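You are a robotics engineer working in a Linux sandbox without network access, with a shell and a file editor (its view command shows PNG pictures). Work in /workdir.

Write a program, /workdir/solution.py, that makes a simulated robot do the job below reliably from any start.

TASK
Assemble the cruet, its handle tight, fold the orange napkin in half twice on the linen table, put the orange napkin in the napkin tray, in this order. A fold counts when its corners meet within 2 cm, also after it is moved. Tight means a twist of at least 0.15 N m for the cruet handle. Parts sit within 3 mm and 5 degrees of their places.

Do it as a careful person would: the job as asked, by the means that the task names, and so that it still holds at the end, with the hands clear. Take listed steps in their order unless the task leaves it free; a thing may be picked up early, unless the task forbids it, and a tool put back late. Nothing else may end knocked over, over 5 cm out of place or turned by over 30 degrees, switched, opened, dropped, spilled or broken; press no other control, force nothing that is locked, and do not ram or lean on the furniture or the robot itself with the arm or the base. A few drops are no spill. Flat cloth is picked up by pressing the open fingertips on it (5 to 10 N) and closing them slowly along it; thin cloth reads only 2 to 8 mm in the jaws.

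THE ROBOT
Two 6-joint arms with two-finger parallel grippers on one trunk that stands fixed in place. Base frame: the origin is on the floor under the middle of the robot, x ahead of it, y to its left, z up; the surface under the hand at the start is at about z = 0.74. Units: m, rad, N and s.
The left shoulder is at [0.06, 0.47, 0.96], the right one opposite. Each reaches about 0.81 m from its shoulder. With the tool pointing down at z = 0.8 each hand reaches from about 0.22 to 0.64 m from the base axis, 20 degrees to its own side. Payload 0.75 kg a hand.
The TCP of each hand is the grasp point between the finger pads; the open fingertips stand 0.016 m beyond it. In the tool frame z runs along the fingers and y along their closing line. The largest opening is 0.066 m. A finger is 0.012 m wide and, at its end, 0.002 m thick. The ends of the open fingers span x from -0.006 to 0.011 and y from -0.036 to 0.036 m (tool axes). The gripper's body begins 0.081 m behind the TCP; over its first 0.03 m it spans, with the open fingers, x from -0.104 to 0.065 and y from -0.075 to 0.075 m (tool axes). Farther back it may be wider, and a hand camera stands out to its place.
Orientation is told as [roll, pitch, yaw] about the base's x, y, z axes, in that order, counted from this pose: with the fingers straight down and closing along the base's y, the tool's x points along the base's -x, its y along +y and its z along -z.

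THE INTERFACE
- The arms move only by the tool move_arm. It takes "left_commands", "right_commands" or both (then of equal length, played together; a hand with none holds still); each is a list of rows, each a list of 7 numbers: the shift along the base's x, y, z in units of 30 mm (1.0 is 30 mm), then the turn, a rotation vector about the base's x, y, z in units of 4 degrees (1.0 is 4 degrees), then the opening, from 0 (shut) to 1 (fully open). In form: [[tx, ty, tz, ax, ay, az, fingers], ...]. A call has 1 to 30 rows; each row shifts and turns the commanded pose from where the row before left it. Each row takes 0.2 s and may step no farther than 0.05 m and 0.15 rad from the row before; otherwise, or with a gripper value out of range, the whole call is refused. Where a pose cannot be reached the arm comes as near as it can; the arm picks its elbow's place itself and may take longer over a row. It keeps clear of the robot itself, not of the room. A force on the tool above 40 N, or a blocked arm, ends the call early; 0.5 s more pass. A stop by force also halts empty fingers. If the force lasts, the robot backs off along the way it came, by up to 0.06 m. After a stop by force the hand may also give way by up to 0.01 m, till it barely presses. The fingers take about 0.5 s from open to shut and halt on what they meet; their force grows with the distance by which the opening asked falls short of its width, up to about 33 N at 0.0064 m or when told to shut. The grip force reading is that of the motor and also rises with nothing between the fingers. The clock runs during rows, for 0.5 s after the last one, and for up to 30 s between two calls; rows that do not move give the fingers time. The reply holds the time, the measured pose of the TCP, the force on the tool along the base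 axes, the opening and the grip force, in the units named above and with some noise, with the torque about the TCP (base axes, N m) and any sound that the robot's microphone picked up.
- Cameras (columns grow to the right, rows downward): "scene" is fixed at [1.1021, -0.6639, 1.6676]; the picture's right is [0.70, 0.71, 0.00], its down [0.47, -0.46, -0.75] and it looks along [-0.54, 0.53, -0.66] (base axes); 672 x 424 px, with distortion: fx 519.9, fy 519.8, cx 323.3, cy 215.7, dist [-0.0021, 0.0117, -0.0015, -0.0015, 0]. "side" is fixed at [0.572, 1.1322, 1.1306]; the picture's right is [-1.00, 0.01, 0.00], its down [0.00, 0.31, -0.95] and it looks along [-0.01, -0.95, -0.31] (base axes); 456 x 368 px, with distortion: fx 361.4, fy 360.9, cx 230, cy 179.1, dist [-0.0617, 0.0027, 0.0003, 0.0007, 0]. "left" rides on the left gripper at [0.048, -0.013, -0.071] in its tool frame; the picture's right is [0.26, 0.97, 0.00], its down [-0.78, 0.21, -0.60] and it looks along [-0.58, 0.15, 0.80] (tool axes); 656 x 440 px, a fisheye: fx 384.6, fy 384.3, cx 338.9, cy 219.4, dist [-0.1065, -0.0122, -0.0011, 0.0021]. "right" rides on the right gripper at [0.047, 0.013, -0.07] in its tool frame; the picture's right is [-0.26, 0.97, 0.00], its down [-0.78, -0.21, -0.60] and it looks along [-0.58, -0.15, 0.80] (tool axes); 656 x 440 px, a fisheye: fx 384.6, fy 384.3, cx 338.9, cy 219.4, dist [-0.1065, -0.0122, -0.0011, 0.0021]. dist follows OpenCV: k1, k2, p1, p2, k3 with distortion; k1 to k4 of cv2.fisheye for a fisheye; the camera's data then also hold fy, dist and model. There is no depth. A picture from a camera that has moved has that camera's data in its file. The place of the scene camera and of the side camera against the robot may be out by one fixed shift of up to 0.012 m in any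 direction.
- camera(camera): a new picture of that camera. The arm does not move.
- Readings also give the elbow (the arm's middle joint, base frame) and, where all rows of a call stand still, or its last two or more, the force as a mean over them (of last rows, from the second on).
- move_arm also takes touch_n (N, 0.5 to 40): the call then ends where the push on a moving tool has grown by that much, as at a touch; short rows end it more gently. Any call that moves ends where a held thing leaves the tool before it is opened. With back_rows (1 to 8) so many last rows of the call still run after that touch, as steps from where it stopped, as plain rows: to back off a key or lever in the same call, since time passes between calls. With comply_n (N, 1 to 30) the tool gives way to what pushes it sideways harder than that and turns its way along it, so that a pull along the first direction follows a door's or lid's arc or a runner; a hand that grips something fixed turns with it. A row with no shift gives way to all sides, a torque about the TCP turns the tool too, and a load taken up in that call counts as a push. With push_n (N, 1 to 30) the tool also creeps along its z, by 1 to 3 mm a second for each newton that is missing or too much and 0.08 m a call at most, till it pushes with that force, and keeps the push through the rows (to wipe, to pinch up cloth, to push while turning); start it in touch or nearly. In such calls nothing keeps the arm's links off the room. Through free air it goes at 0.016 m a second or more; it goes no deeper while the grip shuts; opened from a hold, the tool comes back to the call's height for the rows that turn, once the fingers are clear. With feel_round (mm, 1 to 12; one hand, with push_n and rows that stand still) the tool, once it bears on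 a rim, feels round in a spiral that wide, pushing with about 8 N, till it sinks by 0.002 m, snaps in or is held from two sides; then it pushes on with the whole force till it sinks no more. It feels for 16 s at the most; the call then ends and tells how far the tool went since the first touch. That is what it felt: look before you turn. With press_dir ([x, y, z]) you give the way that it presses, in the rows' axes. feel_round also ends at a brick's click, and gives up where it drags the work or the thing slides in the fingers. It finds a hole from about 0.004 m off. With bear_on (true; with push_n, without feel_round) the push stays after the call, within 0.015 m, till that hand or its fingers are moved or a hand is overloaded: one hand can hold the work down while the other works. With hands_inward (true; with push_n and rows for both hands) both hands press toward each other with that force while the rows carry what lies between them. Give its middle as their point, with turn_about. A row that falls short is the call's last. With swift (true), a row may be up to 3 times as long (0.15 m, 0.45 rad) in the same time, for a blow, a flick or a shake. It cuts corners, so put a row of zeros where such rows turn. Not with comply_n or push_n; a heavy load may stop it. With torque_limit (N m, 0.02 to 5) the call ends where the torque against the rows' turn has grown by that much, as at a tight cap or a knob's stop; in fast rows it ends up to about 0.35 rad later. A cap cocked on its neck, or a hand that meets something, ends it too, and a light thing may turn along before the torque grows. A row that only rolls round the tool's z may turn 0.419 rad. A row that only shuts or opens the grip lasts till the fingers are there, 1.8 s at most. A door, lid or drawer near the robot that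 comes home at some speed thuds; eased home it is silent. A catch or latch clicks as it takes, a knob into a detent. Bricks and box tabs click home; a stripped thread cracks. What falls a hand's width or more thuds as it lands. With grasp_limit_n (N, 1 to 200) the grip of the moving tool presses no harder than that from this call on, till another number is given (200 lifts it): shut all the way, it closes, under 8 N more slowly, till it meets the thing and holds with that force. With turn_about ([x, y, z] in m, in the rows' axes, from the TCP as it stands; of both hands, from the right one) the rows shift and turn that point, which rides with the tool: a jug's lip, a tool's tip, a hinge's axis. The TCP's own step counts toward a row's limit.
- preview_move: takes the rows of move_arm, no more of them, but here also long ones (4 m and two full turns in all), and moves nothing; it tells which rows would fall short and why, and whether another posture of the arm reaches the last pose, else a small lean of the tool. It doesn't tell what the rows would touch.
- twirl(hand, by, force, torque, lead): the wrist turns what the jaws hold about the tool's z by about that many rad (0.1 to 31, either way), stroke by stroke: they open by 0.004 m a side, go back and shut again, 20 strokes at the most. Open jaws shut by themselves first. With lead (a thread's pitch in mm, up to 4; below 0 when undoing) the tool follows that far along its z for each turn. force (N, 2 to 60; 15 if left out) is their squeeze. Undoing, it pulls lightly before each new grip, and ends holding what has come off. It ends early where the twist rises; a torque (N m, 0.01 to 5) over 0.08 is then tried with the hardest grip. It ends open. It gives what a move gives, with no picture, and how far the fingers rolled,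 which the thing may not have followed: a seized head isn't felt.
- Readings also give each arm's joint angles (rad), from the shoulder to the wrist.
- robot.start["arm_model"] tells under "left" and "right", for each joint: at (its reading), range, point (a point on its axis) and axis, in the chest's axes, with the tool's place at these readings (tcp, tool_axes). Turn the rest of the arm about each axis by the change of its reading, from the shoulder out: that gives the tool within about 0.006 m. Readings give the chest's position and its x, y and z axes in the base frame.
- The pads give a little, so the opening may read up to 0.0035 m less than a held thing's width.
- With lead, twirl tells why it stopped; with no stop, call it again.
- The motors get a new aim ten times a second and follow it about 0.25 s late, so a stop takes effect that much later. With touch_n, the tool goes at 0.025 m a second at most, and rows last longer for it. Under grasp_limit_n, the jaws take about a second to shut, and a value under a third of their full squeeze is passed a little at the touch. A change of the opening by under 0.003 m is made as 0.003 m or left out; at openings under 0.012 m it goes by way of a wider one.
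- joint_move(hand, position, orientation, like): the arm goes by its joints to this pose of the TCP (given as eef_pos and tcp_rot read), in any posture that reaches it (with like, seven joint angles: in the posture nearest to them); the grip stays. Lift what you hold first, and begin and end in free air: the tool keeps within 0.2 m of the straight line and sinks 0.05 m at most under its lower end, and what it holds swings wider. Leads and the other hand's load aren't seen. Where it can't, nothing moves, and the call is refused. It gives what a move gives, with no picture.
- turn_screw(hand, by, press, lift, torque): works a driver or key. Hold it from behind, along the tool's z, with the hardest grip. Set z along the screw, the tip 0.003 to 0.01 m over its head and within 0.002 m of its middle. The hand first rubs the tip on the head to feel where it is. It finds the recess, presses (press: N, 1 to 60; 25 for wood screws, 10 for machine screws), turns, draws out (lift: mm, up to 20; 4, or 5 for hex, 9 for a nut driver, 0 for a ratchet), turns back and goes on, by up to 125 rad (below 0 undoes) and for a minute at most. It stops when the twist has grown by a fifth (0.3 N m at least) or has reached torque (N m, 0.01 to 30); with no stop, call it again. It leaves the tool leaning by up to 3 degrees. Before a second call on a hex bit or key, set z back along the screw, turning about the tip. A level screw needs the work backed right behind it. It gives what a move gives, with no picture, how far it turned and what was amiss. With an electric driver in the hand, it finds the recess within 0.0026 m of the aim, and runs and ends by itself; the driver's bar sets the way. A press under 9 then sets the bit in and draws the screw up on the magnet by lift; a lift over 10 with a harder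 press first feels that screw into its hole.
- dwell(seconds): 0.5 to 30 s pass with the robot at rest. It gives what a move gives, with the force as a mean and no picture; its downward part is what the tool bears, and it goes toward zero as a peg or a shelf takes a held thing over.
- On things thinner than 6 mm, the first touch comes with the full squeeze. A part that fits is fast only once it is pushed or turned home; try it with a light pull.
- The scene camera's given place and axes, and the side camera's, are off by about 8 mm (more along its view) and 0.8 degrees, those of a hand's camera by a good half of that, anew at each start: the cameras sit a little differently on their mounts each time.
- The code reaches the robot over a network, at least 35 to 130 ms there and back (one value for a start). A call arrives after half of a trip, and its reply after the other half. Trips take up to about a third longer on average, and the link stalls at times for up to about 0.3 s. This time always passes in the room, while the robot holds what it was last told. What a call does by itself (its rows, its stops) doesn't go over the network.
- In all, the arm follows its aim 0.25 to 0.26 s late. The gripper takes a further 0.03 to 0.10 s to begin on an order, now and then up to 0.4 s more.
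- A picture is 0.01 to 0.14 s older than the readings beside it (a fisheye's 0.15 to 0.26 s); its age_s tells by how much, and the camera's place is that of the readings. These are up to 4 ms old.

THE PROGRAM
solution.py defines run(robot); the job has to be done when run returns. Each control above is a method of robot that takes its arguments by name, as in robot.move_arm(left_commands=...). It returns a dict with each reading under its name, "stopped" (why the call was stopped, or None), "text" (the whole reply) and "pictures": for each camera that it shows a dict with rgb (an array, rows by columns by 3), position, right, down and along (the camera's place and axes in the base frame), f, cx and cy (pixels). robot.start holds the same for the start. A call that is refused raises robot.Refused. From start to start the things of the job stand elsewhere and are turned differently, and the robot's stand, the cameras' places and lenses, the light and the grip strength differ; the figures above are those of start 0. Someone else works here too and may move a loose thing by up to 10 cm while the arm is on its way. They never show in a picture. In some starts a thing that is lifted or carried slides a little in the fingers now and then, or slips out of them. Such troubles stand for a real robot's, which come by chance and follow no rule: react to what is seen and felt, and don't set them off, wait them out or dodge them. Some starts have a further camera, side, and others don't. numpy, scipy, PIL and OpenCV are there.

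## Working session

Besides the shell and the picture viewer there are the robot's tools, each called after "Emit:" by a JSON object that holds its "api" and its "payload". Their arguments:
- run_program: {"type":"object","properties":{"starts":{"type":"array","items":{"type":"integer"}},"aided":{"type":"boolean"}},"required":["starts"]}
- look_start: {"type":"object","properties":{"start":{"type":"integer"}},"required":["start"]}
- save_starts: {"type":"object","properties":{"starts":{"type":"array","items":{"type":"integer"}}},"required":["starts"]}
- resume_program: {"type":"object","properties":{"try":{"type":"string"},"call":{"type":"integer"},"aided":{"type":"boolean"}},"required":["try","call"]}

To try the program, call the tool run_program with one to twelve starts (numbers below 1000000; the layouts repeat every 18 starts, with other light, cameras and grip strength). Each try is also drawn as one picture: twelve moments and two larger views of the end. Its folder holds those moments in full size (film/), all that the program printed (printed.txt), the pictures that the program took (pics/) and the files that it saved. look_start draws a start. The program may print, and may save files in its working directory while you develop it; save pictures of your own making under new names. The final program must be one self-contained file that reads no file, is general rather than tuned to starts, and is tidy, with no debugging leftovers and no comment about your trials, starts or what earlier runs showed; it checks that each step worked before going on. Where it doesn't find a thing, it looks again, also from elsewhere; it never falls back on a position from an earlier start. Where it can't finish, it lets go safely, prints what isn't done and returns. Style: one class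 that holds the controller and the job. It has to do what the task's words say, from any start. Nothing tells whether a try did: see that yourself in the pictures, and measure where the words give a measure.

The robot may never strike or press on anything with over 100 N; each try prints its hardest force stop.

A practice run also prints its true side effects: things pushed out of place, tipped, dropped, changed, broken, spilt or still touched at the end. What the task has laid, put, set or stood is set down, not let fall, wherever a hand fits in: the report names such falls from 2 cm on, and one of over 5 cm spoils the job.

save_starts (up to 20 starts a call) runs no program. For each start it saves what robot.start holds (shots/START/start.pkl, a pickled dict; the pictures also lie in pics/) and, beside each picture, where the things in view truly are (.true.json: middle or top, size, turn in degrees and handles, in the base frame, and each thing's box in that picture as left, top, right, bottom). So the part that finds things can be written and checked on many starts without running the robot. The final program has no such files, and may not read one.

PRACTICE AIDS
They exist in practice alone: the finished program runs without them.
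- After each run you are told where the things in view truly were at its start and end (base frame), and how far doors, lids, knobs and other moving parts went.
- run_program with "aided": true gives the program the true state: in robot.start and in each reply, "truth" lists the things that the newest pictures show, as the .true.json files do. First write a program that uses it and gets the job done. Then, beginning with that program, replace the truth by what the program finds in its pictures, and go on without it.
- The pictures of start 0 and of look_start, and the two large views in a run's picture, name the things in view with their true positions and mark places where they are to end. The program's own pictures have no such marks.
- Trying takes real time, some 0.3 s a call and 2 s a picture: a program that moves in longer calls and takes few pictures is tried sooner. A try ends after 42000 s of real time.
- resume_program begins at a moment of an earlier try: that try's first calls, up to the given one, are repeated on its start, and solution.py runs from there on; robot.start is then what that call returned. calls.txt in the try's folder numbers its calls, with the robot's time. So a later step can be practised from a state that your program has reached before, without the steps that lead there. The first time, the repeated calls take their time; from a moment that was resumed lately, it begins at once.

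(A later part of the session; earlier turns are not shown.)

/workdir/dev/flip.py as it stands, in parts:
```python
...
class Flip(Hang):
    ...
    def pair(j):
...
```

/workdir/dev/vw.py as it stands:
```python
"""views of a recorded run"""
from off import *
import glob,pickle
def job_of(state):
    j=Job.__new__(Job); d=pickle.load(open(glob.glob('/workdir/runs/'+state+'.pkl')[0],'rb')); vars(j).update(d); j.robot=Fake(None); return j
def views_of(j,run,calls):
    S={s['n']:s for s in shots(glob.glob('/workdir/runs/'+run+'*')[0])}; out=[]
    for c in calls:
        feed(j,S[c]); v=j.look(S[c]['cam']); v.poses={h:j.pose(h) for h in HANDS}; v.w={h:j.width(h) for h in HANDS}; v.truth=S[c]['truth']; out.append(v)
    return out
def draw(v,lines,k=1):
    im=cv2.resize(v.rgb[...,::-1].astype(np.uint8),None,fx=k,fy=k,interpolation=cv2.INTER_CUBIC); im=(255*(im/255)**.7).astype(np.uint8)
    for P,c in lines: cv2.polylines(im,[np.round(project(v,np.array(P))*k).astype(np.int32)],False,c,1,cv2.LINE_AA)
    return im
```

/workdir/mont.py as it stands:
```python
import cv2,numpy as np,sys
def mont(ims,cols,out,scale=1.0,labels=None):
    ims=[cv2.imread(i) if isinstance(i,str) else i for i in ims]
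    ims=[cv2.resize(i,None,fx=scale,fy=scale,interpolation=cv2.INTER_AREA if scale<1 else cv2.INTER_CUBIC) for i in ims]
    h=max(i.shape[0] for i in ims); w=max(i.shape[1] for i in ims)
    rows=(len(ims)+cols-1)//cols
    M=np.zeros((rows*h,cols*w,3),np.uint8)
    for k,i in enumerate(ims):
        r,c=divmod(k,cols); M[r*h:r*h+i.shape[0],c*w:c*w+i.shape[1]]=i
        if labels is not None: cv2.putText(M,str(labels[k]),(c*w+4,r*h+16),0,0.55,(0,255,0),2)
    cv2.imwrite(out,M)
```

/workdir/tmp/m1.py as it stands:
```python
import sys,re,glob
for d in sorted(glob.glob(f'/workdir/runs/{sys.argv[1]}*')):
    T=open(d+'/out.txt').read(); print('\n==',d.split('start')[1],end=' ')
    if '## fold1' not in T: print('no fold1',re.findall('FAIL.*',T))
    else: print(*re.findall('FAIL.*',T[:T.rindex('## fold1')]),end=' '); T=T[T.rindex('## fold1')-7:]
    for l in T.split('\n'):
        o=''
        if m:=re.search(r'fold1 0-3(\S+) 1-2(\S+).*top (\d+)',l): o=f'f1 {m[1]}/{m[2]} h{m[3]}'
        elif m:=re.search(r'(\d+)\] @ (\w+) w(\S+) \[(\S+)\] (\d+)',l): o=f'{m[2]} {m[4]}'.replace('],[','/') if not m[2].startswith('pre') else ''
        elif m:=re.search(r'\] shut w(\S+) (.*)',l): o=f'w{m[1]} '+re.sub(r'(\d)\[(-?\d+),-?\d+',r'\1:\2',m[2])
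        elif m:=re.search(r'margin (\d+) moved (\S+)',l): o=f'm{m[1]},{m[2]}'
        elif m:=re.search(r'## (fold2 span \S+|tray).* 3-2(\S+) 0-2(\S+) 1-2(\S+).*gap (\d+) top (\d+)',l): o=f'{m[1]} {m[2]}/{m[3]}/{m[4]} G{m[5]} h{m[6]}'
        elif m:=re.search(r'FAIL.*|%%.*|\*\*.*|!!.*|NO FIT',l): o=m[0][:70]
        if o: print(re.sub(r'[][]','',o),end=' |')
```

```bash
cd /workdir; cat tmp/cr.py; for d in runs/208_start*; do grep -B8 'SAVED pair' $d/out.txt | grep -E 'margin|shut w' | tail -2 | cut -c1-140| tr '\n' ' '; grep -B4 'SAVED held2' $d/out.txt | grep -E 'margin' | tail -1| tr '\n' ' '; grep 'fold2 span' $d/out.txt | cut -c10-; done; ls runs/237_start88/pics | tail -32 | grep png
```

```text
import sys,glob,cv2; sys.path[:0]=['/workdir','/workdir/dev']
import numpy as np
from mont import mont; from rec import *
# usage: cr.py cols scale x0,y0,x1,y1 run:call,call ... -> brightened crops
ims=[]; L=[]; x0,y0,x1,y1=map(int,sys.argv[3].split(',')); k=float(sys.argv[2])
for a in sys.argv[4:]:
    r,cs=a.split(':'); d=glob.glob('/workdir/runs/'+r+'*')[0]; A=shots(d); S={s['n']:s for s in A}
    for c in cs.split(','):
        if c[0] in 'lrs':
            lo,hi=map(int,c[1:].split('-')); X=[s for s in A if s['cam'][0]==c[0] and lo<=s['n']<=hi]
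        else: X=[S[int(c)]]
        for s in X:
            im=(255*(s['pic']['rgb'][y0:y1,x0:x1,::-1]/255)**.65).astype(np.uint8)
            ims.append(cv2.resize(im,None,fx=k,fy=k,interpolation=cv2.INTER_CUBIC)); L.append(f"{r[:3]}{r[9:]} {s['n']}")
mont(ims,int(sys.argv[1]),'/workdir/tmp/m.png',1.,L)
[397] margin 23 moved 10 tip [23,24,9] 0[17,8,31] 3[21,5,27] [399] shut w[19,23] r 0[2,-6,-25] 3[3,-4,-24] [414] margin 27 moved -10 tip [21,-24,7] fold2 span 0.132 3-2[-1,-5] 0-2[2,-3] 1-2[0,-1] z [3,2,1,4] gap 6 top 18
[378] margin 16 moved 9 tip [23,24,9] 0[14,7,28] 3[18,7,24] [380] shut w[35,19] r 0[-7,-1,-27] 3[1,0,-20] [393] margin 29 moved 0 tip [21,-24,9] fold2 span 0.126 3-2[-1,-4] 0-2[4,-3] 1-2[-2,-3] z [7,1,1,7] gap 9 top 17
[399] margin 21 moved 0 tip [22,25,9] 0[-3,19,32] 3[11,-4,28] [401] shut w[23,20] r 0[-30,7,-20] 3[-5,3,-30] [416] margin 27 moved -12 tip [22,-25,7] fold2 span 0.132 3-2[-7,-10] 0-2[5,13] 1-2[-9,-6] z [1,2,1,2] gap 26 top 25
[417] margin 24 moved 9 tip [30,32,11] 0[16,-4,12] 3[38,-4,1] [421] shut w[21,12] r 0[20,9,-29] [436] margin 29 moved -17 tip [21,-25,7] fold2 span 0.110 3-2[-149,164] 0-2[-2,-3] 1-2[-19,-9] z [5,1,1,19] gap 223 top 27
[358] margin 29 moved 0 tip [23,25,10] 0[13,-10,28] 3[15,-12,24] [360] shut w[35,26] r 0[8,2,-39] 3[8,6,-35] [373] margin 26 moved 0 tip [22,-25,9] fold2 span 0.117 3-2[3,1] 0-2[6,1] 1-2[-3,-2] z [3,1,1,4] gap 9 top 18
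[339] margin 20 moved 7 tip [23,24,8] 0[8,4,28] 3[12,2,26] [341] shut w[31,20] r 0[-15,1,-28] 3[-10,2,-26] [354] margin 29 moved 0 tip [22,-24,9] fold2 span 0.124 3-2[-5,2] 0-2[0,1] 1-2[-2,-1] z [5,1,1,5] gap 7 top 17
[383] margin 29 moved 0 tip [21,25,9] 0[13,-7,25] 3[14,-8,22] [385] shut w[28,24] r 0[24,-2,-30] 3[21,5,-28] [400] margin 24 moved -6 tip [21,-24,6] fold2 span 0.119 3-2[-3,-5] 0-2[-3,-6] 1-2[-2,0] z [4,2,1,5] gap 7 top 18
[343] margin 22 moved 9 tip [22,26,8] 0[10,17,27] 3[23,-1,18] [345] shut w[21,21] r 0[-15,-3,-22] 3[15,1,-25] [360] margin 28 moved -13 tip [21,-24,7] fold2 span 0.129 3-2[-20,-18] 0-2[-4,5] 1-2[-8,-6] z [6,1,1,1] gap 28 top 21
[338] margin 25 moved 0 tip [23,24,7] 0[13,-2,28] 3[18,-4,23] [340] shut w[37,19] r 0[-5,0,-34] 3[1,2,-29] [353] margin 29 moved 0 tip [21,-26,8] fold2 span 0.117 3-2[-6,-5] 0-2[6,2] 1-2[-3,-6] z [5,1,1,4] gap 14 top 23
[348] margin 24 moved 11 tip [22,23,7] 0[10,4,26] 3[12,-2,24] [350] shut w[25,24] r 0[-1,5,-23] 3[3,7,-26] [365] margin 25 moved -9 tip [23,-24,8] fold2 span 0.138 3-2[6,4] 0-2[6,1] 1-2[1,2] z [2,1,1,5] gap 8 top 21
[340] margin 28 moved 0 tip [22,25,9] 0[6,8,31] 3[16,-4,22] [342] shut w[29,22] r 0[-19,-3,-26] 3[1,-2,-29] [357] margin 28 moved -11 tip [24,-25,8] fold2 span 0.124 3-2[-2,8] 0-2[10,19] 1-2[-8,-5] z [6,1,1,5] gap 30 top 20
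[379] margin 24 moved 0 tip [22,25,9] 0[10,0,30] 3[12,-3,28] [381] shut w[36,18] r 0[-8,1,-34] 3[-5,1,-33] [394] margin 27 moved 0 tip [21,-24,7] fold2 span 0.125 3-2[3,9] 0-2[6,3] 1-2[-12,3] z [1,2,1,3] gap 17 top 18
178_right.png
180_right.png
183_scene.png
184_scene.png
189_scene.png
190_left.png
191_right.png
193_scene.png
194_left.png
195_right.png
197_scene.png
200_scene.png
204_scene.png
205_left.png
206_right.png
209_left.png
```

```bash
cd /workdir; python3 tmp/cr.py 4 0.6 0,0,656,440 237_start88:l140-143,l166-174,r171-174 237_start67:l146-151,l173-181,r178-181 237_start80:l146-151,l173-181,r178-181 208_start66:l392-394,l400-408,r405-408
```

```text
(no output)
```

View /workdir/tmp/m.png

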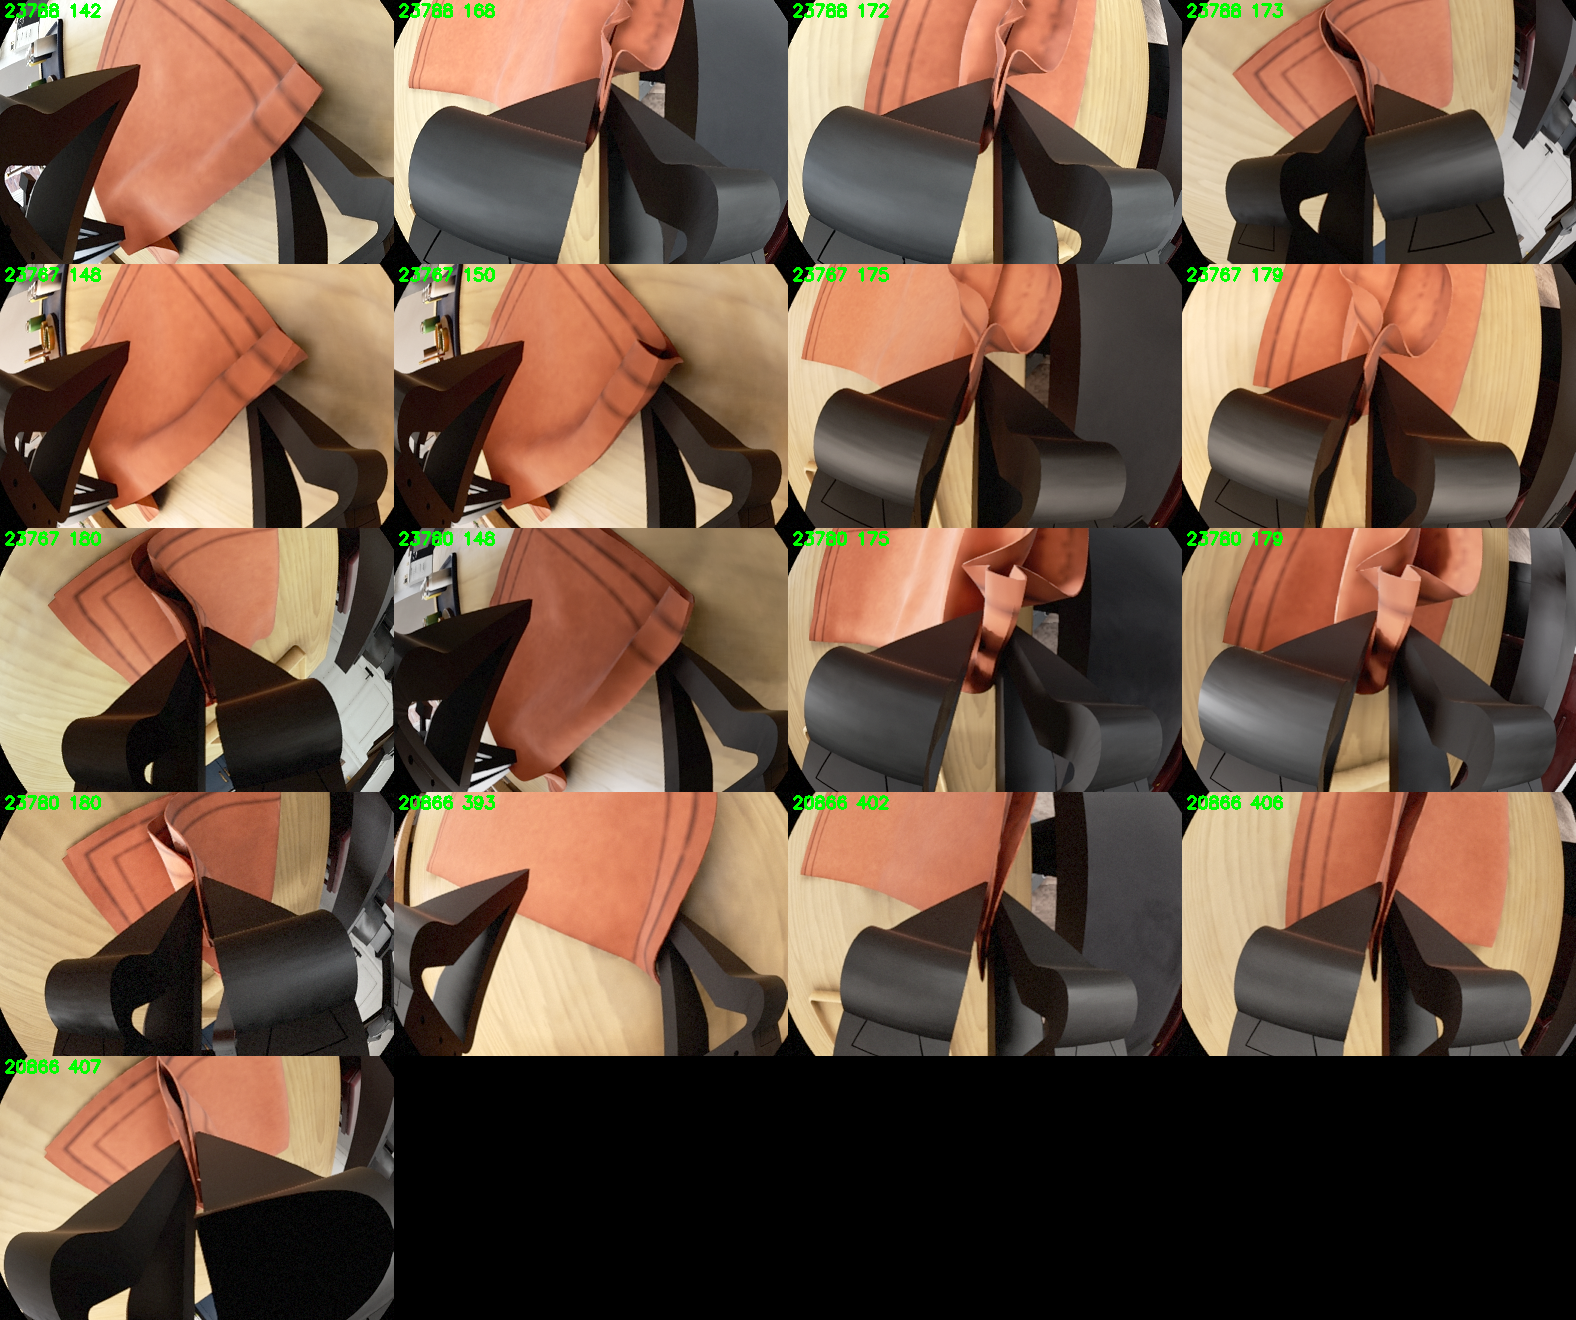

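```bash
cd /workdir; sed -n 1,60p runs/236_start88/out.txt | cut -c1-170; python3 tmp/cr.py 4 0.6 0,0,656,440 236_start88:l80-104
```

```text
calib 1.0 [-0.9  0.1  0.2  2.8  0.3 -2.2] [-1.4  0.3  0.2  4.3 -0.5 -1.2] [('s', 4), ('l', 4), ('r', 4), ('l', 1), ('r', 4), ('l', 4), ('r', 5), ('l', 1), ('r', 3), ('l',
SAVED cruet call 26
[32] found [[288,164],[308,-190],[656,-168],[638,172]] size [363,356] yaw 0.03 fill 0.96 err [5,5,2,6]
[37] unmoved 0.006 0.80
[57] found [[360,172],[354,-182],[704,-174],[702,144]] size [382,356] yaw -0.04 fill 0.88 err [6,3,3,7]
SAVED take call 57
[60] unmoved 0.006 0.99
[66] shut w[18,148] l 
[70] fit 1.08 moved [-7,-2] -75 true 1[0,3]
[73] margin 29 moved 0 tip [24,23,6] 1[8,-4,18]
[74] shut w[18,16] r 1[20,5,-28]
[81] fit 1.14 moved [-1,2] 0 true 0[0,3]
[88] margin 24 moved -18 tip [25,-26,9] 0[24,14,13]
[89] shut w[0,16] l 0[28,-7,-11]
[94] fit 1.03 moved [-22,-45] 0 true 0[-2,3]
[101] margin 23 moved -18 tip [24,-26,8] 0[17,10,13]
[102] shut w[0,16] l 
[104] FAIL set_down a corner of the napkin could not be gripped
SAVED cruet call 108
[114] found [[332,94],[318,-110],[626,-214],[648,134]] size [338,351] yaw -0.06 fill 0.8 err [24,7,5,6]
[119] unmoved 0.009 0.86
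[135] found [[344,102],[334,-158],[684,-186],[664,132]] size [366,326] yaw 0.0 fill 0.84 err [25,6,4,7]
SAVED take call 135
[138] unmoved 0.011 0.99
[143] shut w[0,151] l 
[144] FAIL set_down the napkin is not in the fingers
SAVED cruet call 146
[152] found [[334,84],[334,-156],[678,-186],[648,146]] size [354,340] yaw 0.0 fill 0.83 err [25,4,4,7]
[157] unmoved 0.008 0.88
[175] found [[346,102],[368,-194],[688,-192],[662,160]] size [343,366] yaw 0.02 fill 0.83 err [28,4,8,6]
[180] unmoved 0.016 0.86
  ** [190] out of reach, approached as far as the arm can: row 1 (row 1: joint 2 at its end (1 is at the shoulder); short left hand out of reach, approached as far as the
[196] found [[362,116],[382,-210],[698,-184],[668,164]] size [353,361] yaw 0.05 fill 0.84 err [26,3,7,6]
SAVED take call 196
[199] unmoved 0.014 0.99
[204] shut w[18,151] l 
[208] fit 1.07 moved [2,-19] 50 true 1[0,3]
[211] margin 25 moved 0 tip [24,24,7] 1[8,-2,24]
[212] shut w[18,18] r 1[17,6,-30]
[219] fit 1.13 moved [3,-10] 100 true 0[28,3]
[228] margin 27 moved -27 tip [24,-24,8] 0[0,18,30]
[229] shut w[18,16] l 0[30,-4,-42]
SAVED two call 230
span 314 w[13,16] l 0[13,0,-44] r 1[15,2,-30]
SAVED hang call 238
[242] fit 0.55 moved [22,-5] -80 true
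[246] fit 0.44 moved [1,20] -66 true 3[3,2] 2[2,3]
[250] fit 0.48 moved [12,3] 0 true 3[1,2] 2[3,2]
   ## creep [-2,-2] fold at [183,183] tips [31,154] [28,-157]
[251] drop w[13,16] r 1[13,0,-31] at[28,-157,16] l 0[14,0,-45] at[31,154,15] 
[254] ## fold1 0-3[40,-4] 1-2[45,2] z [8,9,1,1] gap 46 top 15
SAVED fold1 call 254
[260] found [[440,166],[336,46],[592,-190],[716,-62]] size [373,184] yaw -0.7 fill 0.89 err [10,5]
[266] found [[440,164],[336,46],[592,-192],[716,-62]] size [376,184] yaw -0.73 fill 0.89 err [10,5]
[267] @ flat w[395,403] [[-4,42,8],[-10,2,1]] 15
[270] unmoved 0.027 0.81
[275] shut w[395,0] r 
FAIL nip
[280] unmoved 0.025 0.82
[286] shut w[395,13] r 
```

View /workdir/tmp/m.png

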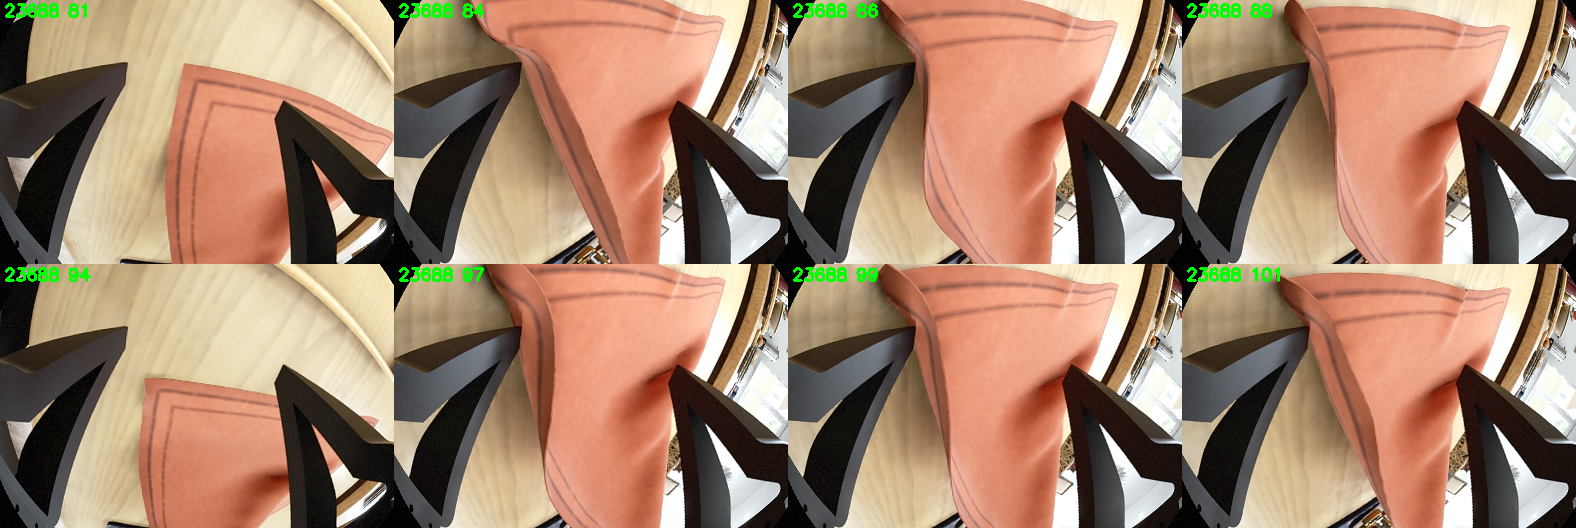

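```bash
cd /workdir; cat src/60_napkin_see.py src/80_run.py; grep -n 'def find_napkin' -B2 -A75 src/*.py | grep -v 60_napkin | cut -d- -f3- | head -120; cat tmp/d7.py
```

```text
    # ---- Seeing the napkin and its tray ----

    def stand_back(self, ahead=0.3, aside=0.24):
        self.move({hand: self.tips_at(hand, np.array([ahead, aside * SIDE[hand], TABLE_Z + 0.23]),
                                      pointing_down(-0.9 * SIDE[hand])) for hand in HANDS}, step=0.04)
        for hand in HANDS:
            self.reset_aim(hand)

    def overviews(self):
        """Pictures of the table from all cameras, with the hands somewhere else each time."""
        for spot in ((0.3, 0.24), (0.26, 0.4), (0.4, 0.45)):
            self.stand_back(*spot)
            yield [self.look(camera) for camera in ("scene", *HANDS)]

    def find_napkin(self, shape):
        """The outline of the napkin, which has to lie flat in that shape."""
        for views in self.overviews():
            for self.napkin in (cloth_outline(views, shape.yaw), cloth_outline(views[:1], shape.yaw)):
                if self.napkin and np.abs(self.napkin.size - shape.size - 0.008).max() < 0.036:
                    return self.napkin
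        raise Unfinished(f"the napkin is not seen to lie {shape.name}")

    def check_unmoved(self, hands):
        """Before the fingers come down on the napkin, see that it still lies where it was found."""
        points = self.napkin.points[None, ::5]
        votes = sum(cloth_votes(view, points) / norm(points - view.place) for view in map(self.look, ("scene", *hands)))
        if np.mean(votes < 0) * self.napkin.size.min() > 0.035:
            raise Missed("the napkin has been moved")

    def check_lifted(self, hand, start, end):
        """See that no layer has stayed on the table along a line from which the napkin was raised."""
        if np.mean(cloth_votes(self.look(hand), np.linspace(start, end, 20)[None]) > 0) > 0.4:
            raise Missed("a layer of the napkin has stayed on the table")

    def find_tray(self):
        """The middle of the napkin tray's rim and the way across it that leads to the left."""
        for spot, yaw in (((0.45, 0.3), 0.0), ((0.45, 0.3), -1.57), ((0.45, 0.45), 0.0), ((0.6, 0.3), 0.0)):
            self.move({"left": viewpoint(at_height(spot, TABLE_Z), 0.25, yaw, 0.13)}, step=0.04)
            tray = square_rim([self.look("scene"), self.look("left")], at_height(spot, RIM_Z))
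            if tray:
                return tray
        raise Unfinished("the napkin tray is not to be seen")

    # ---- The whole job ----

    def persist(self, step):
        """Do a step, beginning anew when the napkin was missed."""
        for attempts_left in (3, 2, 1, 0):
            try:
                return step()
            except Missed:
                if not attempts_left:
                    raise
                self.set_down()

    def run(self):
        steps = [("looking round", self.survey), ("assembling the cruet", self.assemble_cruet),
                 ("the napkin's first fold", self.first_fold), ("its second fold", self.second_fold),
                 ("putting it in the napkin tray", self.put_away)]
        try:
            while steps:
                self.persist(steps[0][1])
                steps.pop(0)
            print("The cruet is assembled and the folded napkin lies in its tray.")
        except (Unfinished, self.robot.Refused) as trouble:
            print(f"Stopped because {trouble}. Not done: {', '.join(name for name, _ in steps)}.")
            self.set_down()
        self.stand_back()


def run(robot):
    Job(robot).run()
import sys; sys.path[:0]=['/workdir/dev']
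import dry
from dry import *
from mc import *
from scipy.spatial import cKDTree
rng=np.random.default_rng(0); FP=np.vstack([rng.dirichlet([.15]*8,1500)@b for b in FINGER_BLOCKS])
BP=np.vstack([np.stack(np.meshgrid(*[np.arange(p,q+1e-6,(q-p)/np.ceil((q-p)/.008)) for p,q in zip(a,b)]),-1).reshape(-1,3) for a,b in (BB[0],BB[1],BB[4])])
def cloud(h,p): F=FP+[0,j.arms[h].opening/2,0]; return np.vstack([F,F*[1,-1,1],BP])@p[1].T+p[0]
class T(Dry,M3):
    save=stay=S=pics=check_lifted=check_unmoved=check_hold=settle=lower=lambda *a,**k:None
    held_at=lambda *a:''; holds_cloth=lambda *a:True; margin=lambda *a:.024; width=lambda *a:.03
    scoop=job.Job.scoop; shut=job.Job.shut; shut_on_lower_finger=job.Job.shut_on_lower_finger
    def press(j,h,p): return p[0]+p[1]@TIPS-.007*UP
    def find_corner(j,h,c,s): j.hover(h,c,s,.06); return c.origin
    def follow(j,paths,openings=(),**k):
        for h in paths:
            if len(openings): j.arms[h].opening=openings[-1]
        Dry.follow(j,paths)
j=T(); j.taken={}; y=1.02-np.pi/2; pair=Record(origin=np.array([.302,-.038,.741]),yaw=y); fold=Record(origin=off(pair,0,.177),yaw=y)
dry.boxgap=lambda p,q:cKDTree(cloud('left',p)).query(cloud('right',q))[0].min()
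exec(sys.argv[1]); j.tag='look'; j.take_pair(fold,pair); j.take_fold(fold,pair); j.tag="flip"; j.span=.12; j.move(j.hem_poses(FAR_END,-.17,.09,.2,.42))
```

```bash
cd /workdir
python3 tmp/m1.py '23[4-7]' | cut -c1-120; cat dev/rec.py | head -40; grep -n 'def cloth_outline' -A40 src/*.py | cut -d- -f3-; grep -n 'def fit_edges' -A32 src/*.py | cut -d- -f3-; grep -n 'bites' src/*.py dev/tr.py; cat tmp/nap.py; cat tmp/pl.py
```

```text
== 67  f1 3,6/-4,6 h8 |flat -9,-2,1/-3,-5,1 |w405,22 r  |nip -7,17,1/-2,13,1 |lift 2,27,1/7,23,1 |m29,0 |w20,20 l  |K 5,
== 75  f1 -4,2/-5,6 h14 |flat -7,4,1/-4,8,1 |w400,22 r  |nip -8,23,1/-5,24,1 |lift 1,39,1/4,40,1 |m25,0 |w18,22 l  |K 1,
== 80  f1 -2,-1/-2,1 h7 |flat -2,-2,1/-4,0,1 |w404,55 r  |nip -2,12,1/-3,14,1 |lift 9,28,1/8,30,1 |m21,6 |w21,26 l  |K 1
== 81  f1 2,1/-2,6 h9 |flat -3,-2,1/-2,-4,1 |w396,17 r  |nip -5,14,2/-6,7,1 |lift 3,32,2/2,25,1 |m25,0 |w19,17 l  |K 3,3
== 67  f1 1,3/-3,9 h6 |flat -8,-3,1/-5,-4,1 |w394,20 r  |m29,0 |w25,20 l  |free 5,29,1/6,23,1 |prop -32,41,1/-30,33,1 |m
== 68  f1 -1,-2/0,1 h5 |flat -4,2,1/-6,3,1 |w396,66 r  |m26,0 |w21,24 l  |free 11,36,2/10,35,1 |prop -19,43,2/-21,42,1 |
== 75  f1 -3,-2/0,2 h9 |flat -4,2,1/-6,5,1 |w396,47 r  |m29,0 |w22,47 l  |free 7,35,2/4,36,1 |prop -19,33,1/-21,34,1 |m1
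== 80  f1 0,0/-3,4 h8 |flat -1,-3,2/-1,-3,1 |w396,0 r  |FAIL the napkin is not in the fingers |
== 81  f1 9,5/-1,8 h13 |flat -8,4,1/-3,-5,1 |w396,17 r  |m26,0 |w26,17 l  |free -3,46,1/3,25,1 |prop -31,50,1/-24,26,1 |
== 88  f1 -3,0/-1,0 h4 |flat -9,2,2/-9,5,1 |w403,23 r  |m26,0 |w21,23 l  |free 8,32,1/6,33,1 |prop -18,37,1/-20,38,1 |m2
== 67  f1 0,2/-6,4 h14 |flat -6,-5,1/-4,-4,1 |w398,23 r  |m28,0 |w20,23 l  |%% K 77,41 |pin 15,39,1/19,35,1 |%% pulled -
== 68  f1 -3,-1/-3,3 h10 |flat -6,0,1/-7,3,1 |w402,63 r  |m28,0 |w18,18 l  |%% K 60,34 |pin 7,63,2/4,60,1 |%% pulled -4 
== 75  f1 3,2/0,5 h10 |flat -5,3,2/-2,0,1 |w400,22 r  |m23,0 |w22,18 l  |%% K 80,43 |pin 4,82,2/5,76,1 |%% pulled -4 3 |
== 80  f1 -5,-4/-2,0 h5 |flat -2,-3,2/-6,3,1 |w395,48 r  |m24,0 |w16,18 l  |%% K 73,43 |pin 0,66,2/-5,65,1 |%% pulled -4
== 81  f1 3,2/-2,6 h10 |flat -5,-2,1/-3,-5,1 |w396,20 r  |m26,0 |w19,20 l  |%% K 74,32 |pin 18,48,1/19,37,1 |%% pulled -
== 88 FAIL set_down a corner of the napkin could not be gripped FAIL set_down the napkin is not in the fingers f1 40,-4/
== 67  f1 -1,3/-5,8 h12 |flat -7,-4,1/-4,-3,1 |w396,22 r  |m17,8 |w0,22 l  |m21,6 |w20,22 l  |%% K 38,15 |free 6,20,1/7,
== 68  f1 -6,-3/0,0 h5 |flat -4,0,1/-6,7,1 |w402,66 r  |m23,0 |w18,24 l  |%% K 52,35 |free 8,36,1/7,38,1 |prop 2,49,1/1,
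== 75  f1 -1,-1/-4,2 h6 |flat -6,6,3/-6,7,1 |w403,68 r  |m24,0 |w22,25 l  |%% K 45,33 |free 4,35,2/1,35,1 |prop -7,50,2/
== 80  f1 -3,-2/-8,0 h15 |flat -6,-3,1/-7,0,1 |w404,0 r  |FAIL nip |w404,18 r  |m19,0 |w72,18 l  |%% K 41,30 |free 5,31,
== 81  f1 -3,1/-1,2 h6 |flat -3,-2,1/-3,1,1 |w398,66 r  |m24,0 |w24,26 l  |%% K 41,30 |free 3,32,1/2,33,1 |prop -9,40,1/
== 88  f1 -4,0/-1,3 h6 |flat -9,3,2/-9,6,1 |w403,23 r  |m22,0 |w21,23 l  |%% K 46,30 |free 1,36,1/0,38,1 |prop -7,44,1/-
"""dev-only recorder around robot"""
import pickle, time, numpy as np
class Rec:
    def __init__(s,robot):
        s._r=robot; s.start=robot.start; s.Refused=robot.Refused; s.f=open('log.pkl','wb'); s.n=0
        s.truth=robot.start.get('truth'); s._d(('start',{},robot.start))
    def _d(s,x):
        pickle.dump(x,s.f); s.f.flush()
    def note(s,k,v=None): s._d(('note',{'k':k},v))
    def true(s,name):
        for t in s.truth or []:
            if t['name']==name and 'centre' in t: return t
    def __getattr__(s,name):
        fn=getattr(s._r,name)
        def call(**kw):
            r=fn(**kw); s.n+=1
            if r.get('truth'): s.truth=r['truth']
            q={k:v for k,v in r.items() if k!='arm_model'}; q['n']=s.n
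            if q.get('pictures'):
                import cv2
                q['pictures']={c:dict(p,rgb=cv2.imencode('.png',p['rgb'])[1]) for c,p in q['pictures'].items()}
            s._d((name,kw,q)); return r
        return call
def load(path):
    import cv2,glob,os
    if isinstance(path,int): path=glob.glob(f'/workdir/runs/{path:03d}_*')[0]
    out=[]
    with open(os.path.join(path,'log.pkl'),'rb') as f:
        while True:
            try: x=pickle.load(f)
            except Exception: break
            if x[0]!='note':
                for p in (x[2].get('pictures') or {}).values():
                    if p['rgb'].ndim<3: p['rgb']=cv2.imdecode(p['rgb'],1)
            out.append(x)
    return out
def shots(path,cam=None):
    """(picture, last readings, truth, call number, camera)"""
    last=None; out=[]
    for name,kw,r in load(path):
src/20_geom.py:402:def cloth_outline(views, facing):
    """The cloth's points, area, turn and corners (near left, near right, far right, far left), or None."""
    grid = level_grid(np.array([0.5, 0.05, CLOTH_Z]), 0.45, 0.002)
    votes = sum(cloth_votes(view, grid) / norm(grid - view.place) ** 3 for view in views)
    points = grid[largest_patch(votes > 0) > 0]
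    if len(points) < 2000:
        return None
    yaw = nearest_quarter(np.radians(cv2.minAreaRect(np.float32(points[:, :2] * 1000))[2]), facing)
    diagonals = np.array([[-1, 1, 0], [-1, -1, 0], [1, -1, 0], [1, 1, 0]]) @ turn(UP * yaw).T
    return Record(points=points, area=len(points) * 0.002 ** 2, yaw=yaw, corners=points[(points @ diagonals.T).argmax(0)],
                  size=np.ptp(points @ turn(UP * yaw), axis=0)[:2])


def nearest_quarter(yaw, facing):
    """Of a square's four directions, the one nearest to facing."""
    return facing + (yaw - facing + np.pi / 4) % (np.pi / 2) - np.pi / 4


def square_rim(views, near):
    """The napkin tray's middle and turn, found by the top and foot of its four sides within 0.17 m of near, or None."""
    step, best = 0.002, NO_MATCH
    half = round(RIM / 2 / step)
    for yaw in np.radians(np.arange(45, 135, 2)):
        grid = level_grid(np.zeros(3), RIM / 2 + 0.17, step) @ turn(UP * yaw).T + near
        levels = [(view, project(view, grid - depth * UP)) for view in views for depth in (0, 0.026)]
        lights = [np.log(sample(view.image, pixels).sum(-1) + 30) for view, pixels in levels]
        shown = [sample(view.free, pixels) > 0.99 for view, pixels in levels]
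        sides = []
        for axis, window in enumerate(((2 * half - 20, 3), (3, 2 * half - 20))):
            edges = sum(np.minimum(np.abs(np.gradient(light, axis=axis)) / 0.04, 1) * seen
                        for light, seen in zip(lights, shown)) / np.maximum(sum(shown), 1)
            sides += [np.roll(cv2.blur(edges, window), shift, axis) for shift in (-half, half)]
        merits = (np.prod(sides, 0).clip(0) ** 0.25)[half:-half, half:-half]
        if merits.max() > best.merit:
            best = Record(merit=merits.max(), yaw=yaw, origin=grid[half:-half, half:-half].reshape(-1, 3)[merits.argmax()])
    return best if best.merit > 0.3 else None


src/20_geom.py:379:def fit_edges(views, frame, path, radius, swing):
    """Shift and turn a frame until a path in it has the cloth on its left and wood on its right; None if it hasn't."""
    step, best, path = 0.0015, NO_MATCH, np.array(path)
    runs = [np.linspace(start, end, int(norm(end - start) / 0.005) + 1)[1:-1] for start, end in zip(path, path[1:])]
    points = np.vstack(runs)
    normals = np.vstack([np.tile(unit(run[1] - run[0]) @ [[0, 1], [-1, 0]], (len(run), 1)) for run in runs])
    grid = level_grid(at_height(frame.origin, CLOTH_Z), step * np.ceil((radius + norm(path).max()) / step + 2), step)
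    slopes = sum(cloth_slopes(view, grid) * (0.3 / (0.1 + norm(grid - view.place)))[..., None] for view in views)
    shifts = level_grid(np.zeros(3), step * round(radius / step), step)
    for yaw in frame.yaw + np.linspace(-swing, swing, 41):
        spin = turn(UP * yaw)[:2, :2]
        cells = np.round(points @ spin.T / step).astype(int) + (len(grid) - len(shifts)) // 2
        merits = np.mean([slopes[x:x + len(shifts), y:y + len(shifts)] @ normal
                          for (x, y), normal in zip(cells, normals @ spin.T)], 0) - 0.3 * norm(shifts)
        if merits.max() > best.merit:
            best = Record(merit=merits.max(), yaw=yaw, origin=frame.origin + shifts.reshape(-1, 3)[merits.argmax()])
    return best if best.merit > 0.25 else None


def inward_ways(corners, index):
    return unit(corners[[index - 1, (index + 1) % 4]] - corners[index])


def cloth_outline(views, facing):
    """The cloth's points, area, turn and corners (near left, near right, far right, far left), or None."""
    grid = level_grid(np.array([0.5, 0.05, CLOTH_Z]), 0.45, 0.002)
    votes = sum(cloth_votes(view, grid) / norm(grid - view.place) ** 3 for view in views)
    points = grid[largest_patch(votes > 0) > 0]
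    if len(points) < 2000:
        return None
    yaw = nearest_quarter(np.radians(cv2.minAreaRect(np.float32(points[:, :2] * 1000))[2]), facing)
    diagonals = np.array([[-1, 1, 0], [-1, -1, 0], [1, -1, 0], [1, 1, 0]]) @ turn(UP * yaw).T
    return Record(points=points, area=len(points) * 0.002 ** 2, yaw=yaw, corners=points[(points @ diagonals.T).argmax(0)],
src/30_control.py:19:        self.bites = cycle(BITES)     # how the fold is scooped up next
src/70_napkin.py:259:        self.scoop("left", off(fold, 0.017, -0.034), fold.yaw, next(self.bites))
import sys; sys.path[:0]=['/workdir/dev']
from n4 import *
class Y(N4):
    def assemble_cruet(j): pass
def run(robot): Y(robot).run()
import sys,glob,re,subprocess
# pl.py cols scale box run label+k,... [starts]: picture k calls after each label
c,k,box,r,L=sys.argv[1:6]; A=[]
for s in sys.argv[6:] or [d.split('start')[1] for d in sorted(glob.glob(f'/workdir/runs/{r}_*'))]:
    T=open(f'/workdir/runs/{r}_start{s}/out.txt').read(); N=[]
    for l in L.split(','):
        l,d=l.split('+'); m=re.search(r'\[(\d+)\] (?:@|##) '+l,T) if l!='TOP' else re.search(r'TOP (\d+)',T)
        if m: N.append(str(int(m[1])+int(d)))
    if N: A.append(f'{r}_start{s}:'+','.join((N+N[-1:]*9)[:L.count(',')+1]))
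subprocess.run(['rm','-f','/workdir/tmp/m.png']); subprocess.run(['python3','/workdir/tmp/cr.py',c,k,box,*A])
```

```bash
cd /workdir; python3 tmp/pl.py 4 0.6 0,0,656,440 237 flat+3; cp tmp/m.png tmp/m_a.png; python3 tmp/cr.py 4 0.6 0,0,656,440 $(for r in 235_start80 236_start80 237_start80 234_start80 237_start67 237_start68 237_start88 235_start81; do n=$(grep -m1 '@ flat' runs/$r/out.txt | sed 's/\[\([0-9]*\)\].*/\1/'); echo $r:$((n+3)); done)
```

```text
(no output)
```

View /workdir/tmp/m.png

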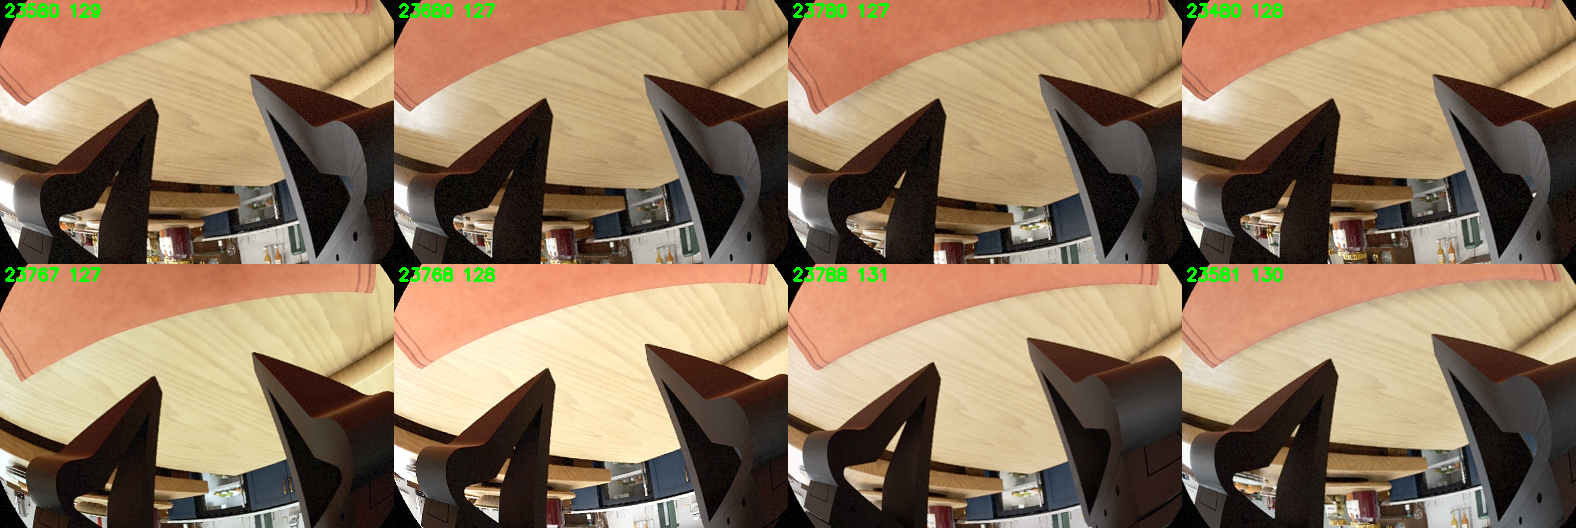

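```bash
cd /workdir; cat tmp/vo.py; cat dev/tr.py | head -70; grep -n 'def look' -A22 src/*.py | cut -d- -f3-
```

```text
import sys; sys.path[:0]=['/workdir/dev','/workdir']
from vw import *
from mont import mont
# usage: vo.py cols scale run:call,call  -> picture and votes
ims=[];L=[]
for a in sys.argv[3:]:
    r,cs=a.split(':'); d=glob.glob('runs/'+r+'*')[0]; j=job_of([f for f in glob.glob(d+'/*.pkl') if 'log' not in f][0][5:-4])
    for c,v in zip(cs.split(','),views_of(j,r,[int(c) for c in cs.split(',')])):
        import job
        H,W=v.rgb.shape[:2]; px=np.stack(np.meshgrid(np.arange(W),np.arange(H)),-1).astype(float); P=job.project; job.project=lambda *_:px
        vo=job.cloth_votes(v,None); job.project=P
        im=v.rgb[...,::-1].astype(np.uint8); o=im.copy(); o[vo>0]=o[vo>0]//2+np.uint8([0,0,127]); o[vo<0]=o[vo<0]//2+np.uint8([127,60,0])
        ims+=[cv2.resize(x,(656,440)) for x in (im,o)]; L+=[f'{r} {c}',f'limit {parting_hue(v):.1f}']
mont(ims,int(sys.argv[1]),'/workdir/tmp/m.png',float(sys.argv[2]),L)
"""Exp with a trace of the job's steps (out.txt) and of true movements of things"""
from exp import *
import job,traceback,time
FULL=dict(column='cruet column',handle='cruet handle',mustard='mustard pot',oregano='oregano pot',pepper='pepper pot',salt='salt pot',stand='cruet stand')
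def mm(v): return '('+' '.join(f'{x*1000:.1f}' for x in v)+')'
def short(x):
    if isinstance(x,(bool,np.bool_,str,int)) or x is None: return str(x)[:70]
    if isinstance(x,(float,np.floating)): return f'{x:.3f}'
    if isinstance(x,np.ndarray) and x.shape==(3,): return mm(x)
    if isinstance(x,Record) and hasattr(x,'support'): return f'fit{mm(x.place)} s{x.support:.2f} n{x.count} c{getattr(x,"colour",0):.2f}'
    if isinstance(x,Record) and hasattr(x,'twist'): return f'{"S" if x.reached else "-"} {x.twist:.2f}'
    if isinstance(x,Record) and hasattr(x,'torque'): return str(x.torque)
    return ''
class Trace(Exp):
    last={}; depth=0
    def rel(s,n):
        a,b=s.robot.true(FULL[n]),s.robot.true(FULL['stand'])
        if not(a and b): return ''
        f=lambda t:at_height(t['centre'],t['foot_top_z'][0])
        return f"true{mm(f(a)-f(b)-turn(UP*np.radians(b['yaw']+90))@PARTS[n].seat)} tilt{a['tilt']}"
    def watch(s):
        for t in s.robot.truth or []:
            if 'centre' in t and 'bread' not in t['name']:
                c=np.array(t['centre']); o=s.last.get(t['name'])
                if o is None or norm(c-o[0])>.012 or abs(t.get('tilt',0)-o[1])>4:
                    if o is not None and (t['name'] not in s.busy or abs(t.get('tilt',0)-o[1])>4): print(f'  !! [{s.robot.n}]',t['name'],mm(o[0]),'->',mm(c),t.get('yaw'),'tilt',t.get('tilt'))
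                    s.last[t['name']]=c,t.get('tilt',0)
    busy=()
    def play(s,*a,**k):
        r=super().play(*a,**k)
        extra=[x for x in s.reading['text'].split('\n') if not x.startswith(('left_','right_','chest','t:','left joints allow','right joints allow','stop'))]
        if r or extra: print(f'  ** [{s.robot.n}]',(r or '')[:110],*extra)
        s.watch(); return r
    def look(s,c):
        v=super().look(c); s.watch(); return v
    def search_part(s,*a):
        s.lastfit=super().search_part(*a); return s.lastfit
def traced(name,extra=None,save=False):
    def f(s,*a,**k):
        n0=s.robot.n
        if save: s.save(f'{name}{n0}')
        if name=='insert': s.busy=(FULL[a[0]],)
        r=getattr(super(Trace,s),name)(*a,**k)
        if name=='sits': s.busy=()
        print(f'[{n0}-{s.robot.n}]',name,*filter(None,map(short,a)),'->',short(r),extra(s,*a) if extra else ''); return r
    setattr(Trace,name,f)
traced('pick',lambda s,n:f'w{s.width("right")} {short(s.lastfit)}'); traced('insert',lambda s,n:mm(s.held_pose()[0]-s.seat(n))); traced('put_back'); traced('wiggle'); traced('take_stock')
traced('sight_held',lambda s,v,n:f'held{mm(s.held[0])} pitch{np.degrees(s.held[1][0,2]):.1f} seen{mm(s.held_pose()[0]-s.seat(n))} {s.rel(n)}')
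traced('sits',lambda s,n:f'seen{mm(s.places[n]-s.seat(n))} {s.rel(n)}')
traced('is_down'); traced('turn_handle',lambda s,*a:f'w{s.width("right")}'); traced('tighten',lambda s:(s.look('right') and 0,s.rel('handle'),[(t['centre'],t['yaw']) for t in map(s.robot.true,('cruet handle','cruet stand')) if t]),save=True)
traced('fit_part',save=True)
src/30_control.py:195:    def look(self, camera):
        """A new picture with its camera's true pose and a mask of the pixels that show the room."""
        picture = self.robot.camera(camera=camera)["pictures"][camera]
        rgb = np.asarray(picture["rgb"], np.float32)
        view = Record(camera=camera, rgb=rgb, image=cv2.GaussianBlur(255 * (rgb / 255) ** 0.75, (0, 0), 0.7),
                      focal=np.array([picture["f"], picture.get("fy", picture["f"])]),
                      centre=np.array([picture["cx"], picture["cy"]]), dist=np.array(picture.get("dist", [0.0] * 5)),
                      fisheye=picture.get("model") == "fisheye",
                      given=(np.array(picture["position"]), self.camera_axes(picture)))
        free = np.zeros(rgb.shape[:2], np.float32)
        free[1:-1, 1:-1] = 1
        if camera in HANDS:
            view.angles = self.angles(camera)
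            view.place, view.axes = self.arms[camera].mount
            for side in (-1, 1):
                for block in (FINGER_BLOCKS + [0, self.width(camera) / 2, 0]) * [1, side, 1]:
                    cloud = np.linspace(block[:, None], block[None], 6).reshape(-1, 3)
                    cv2.fillConvexPoly(free, cv2.convexHull(project(view, cloud).astype(np.int32)), 0)
        view.free = cv2.erode(free, np.ones((7, 7)))
        return self.located(view)

    def located(self, view):
        """The view with its camera's pose as the calibration now has it."""
```

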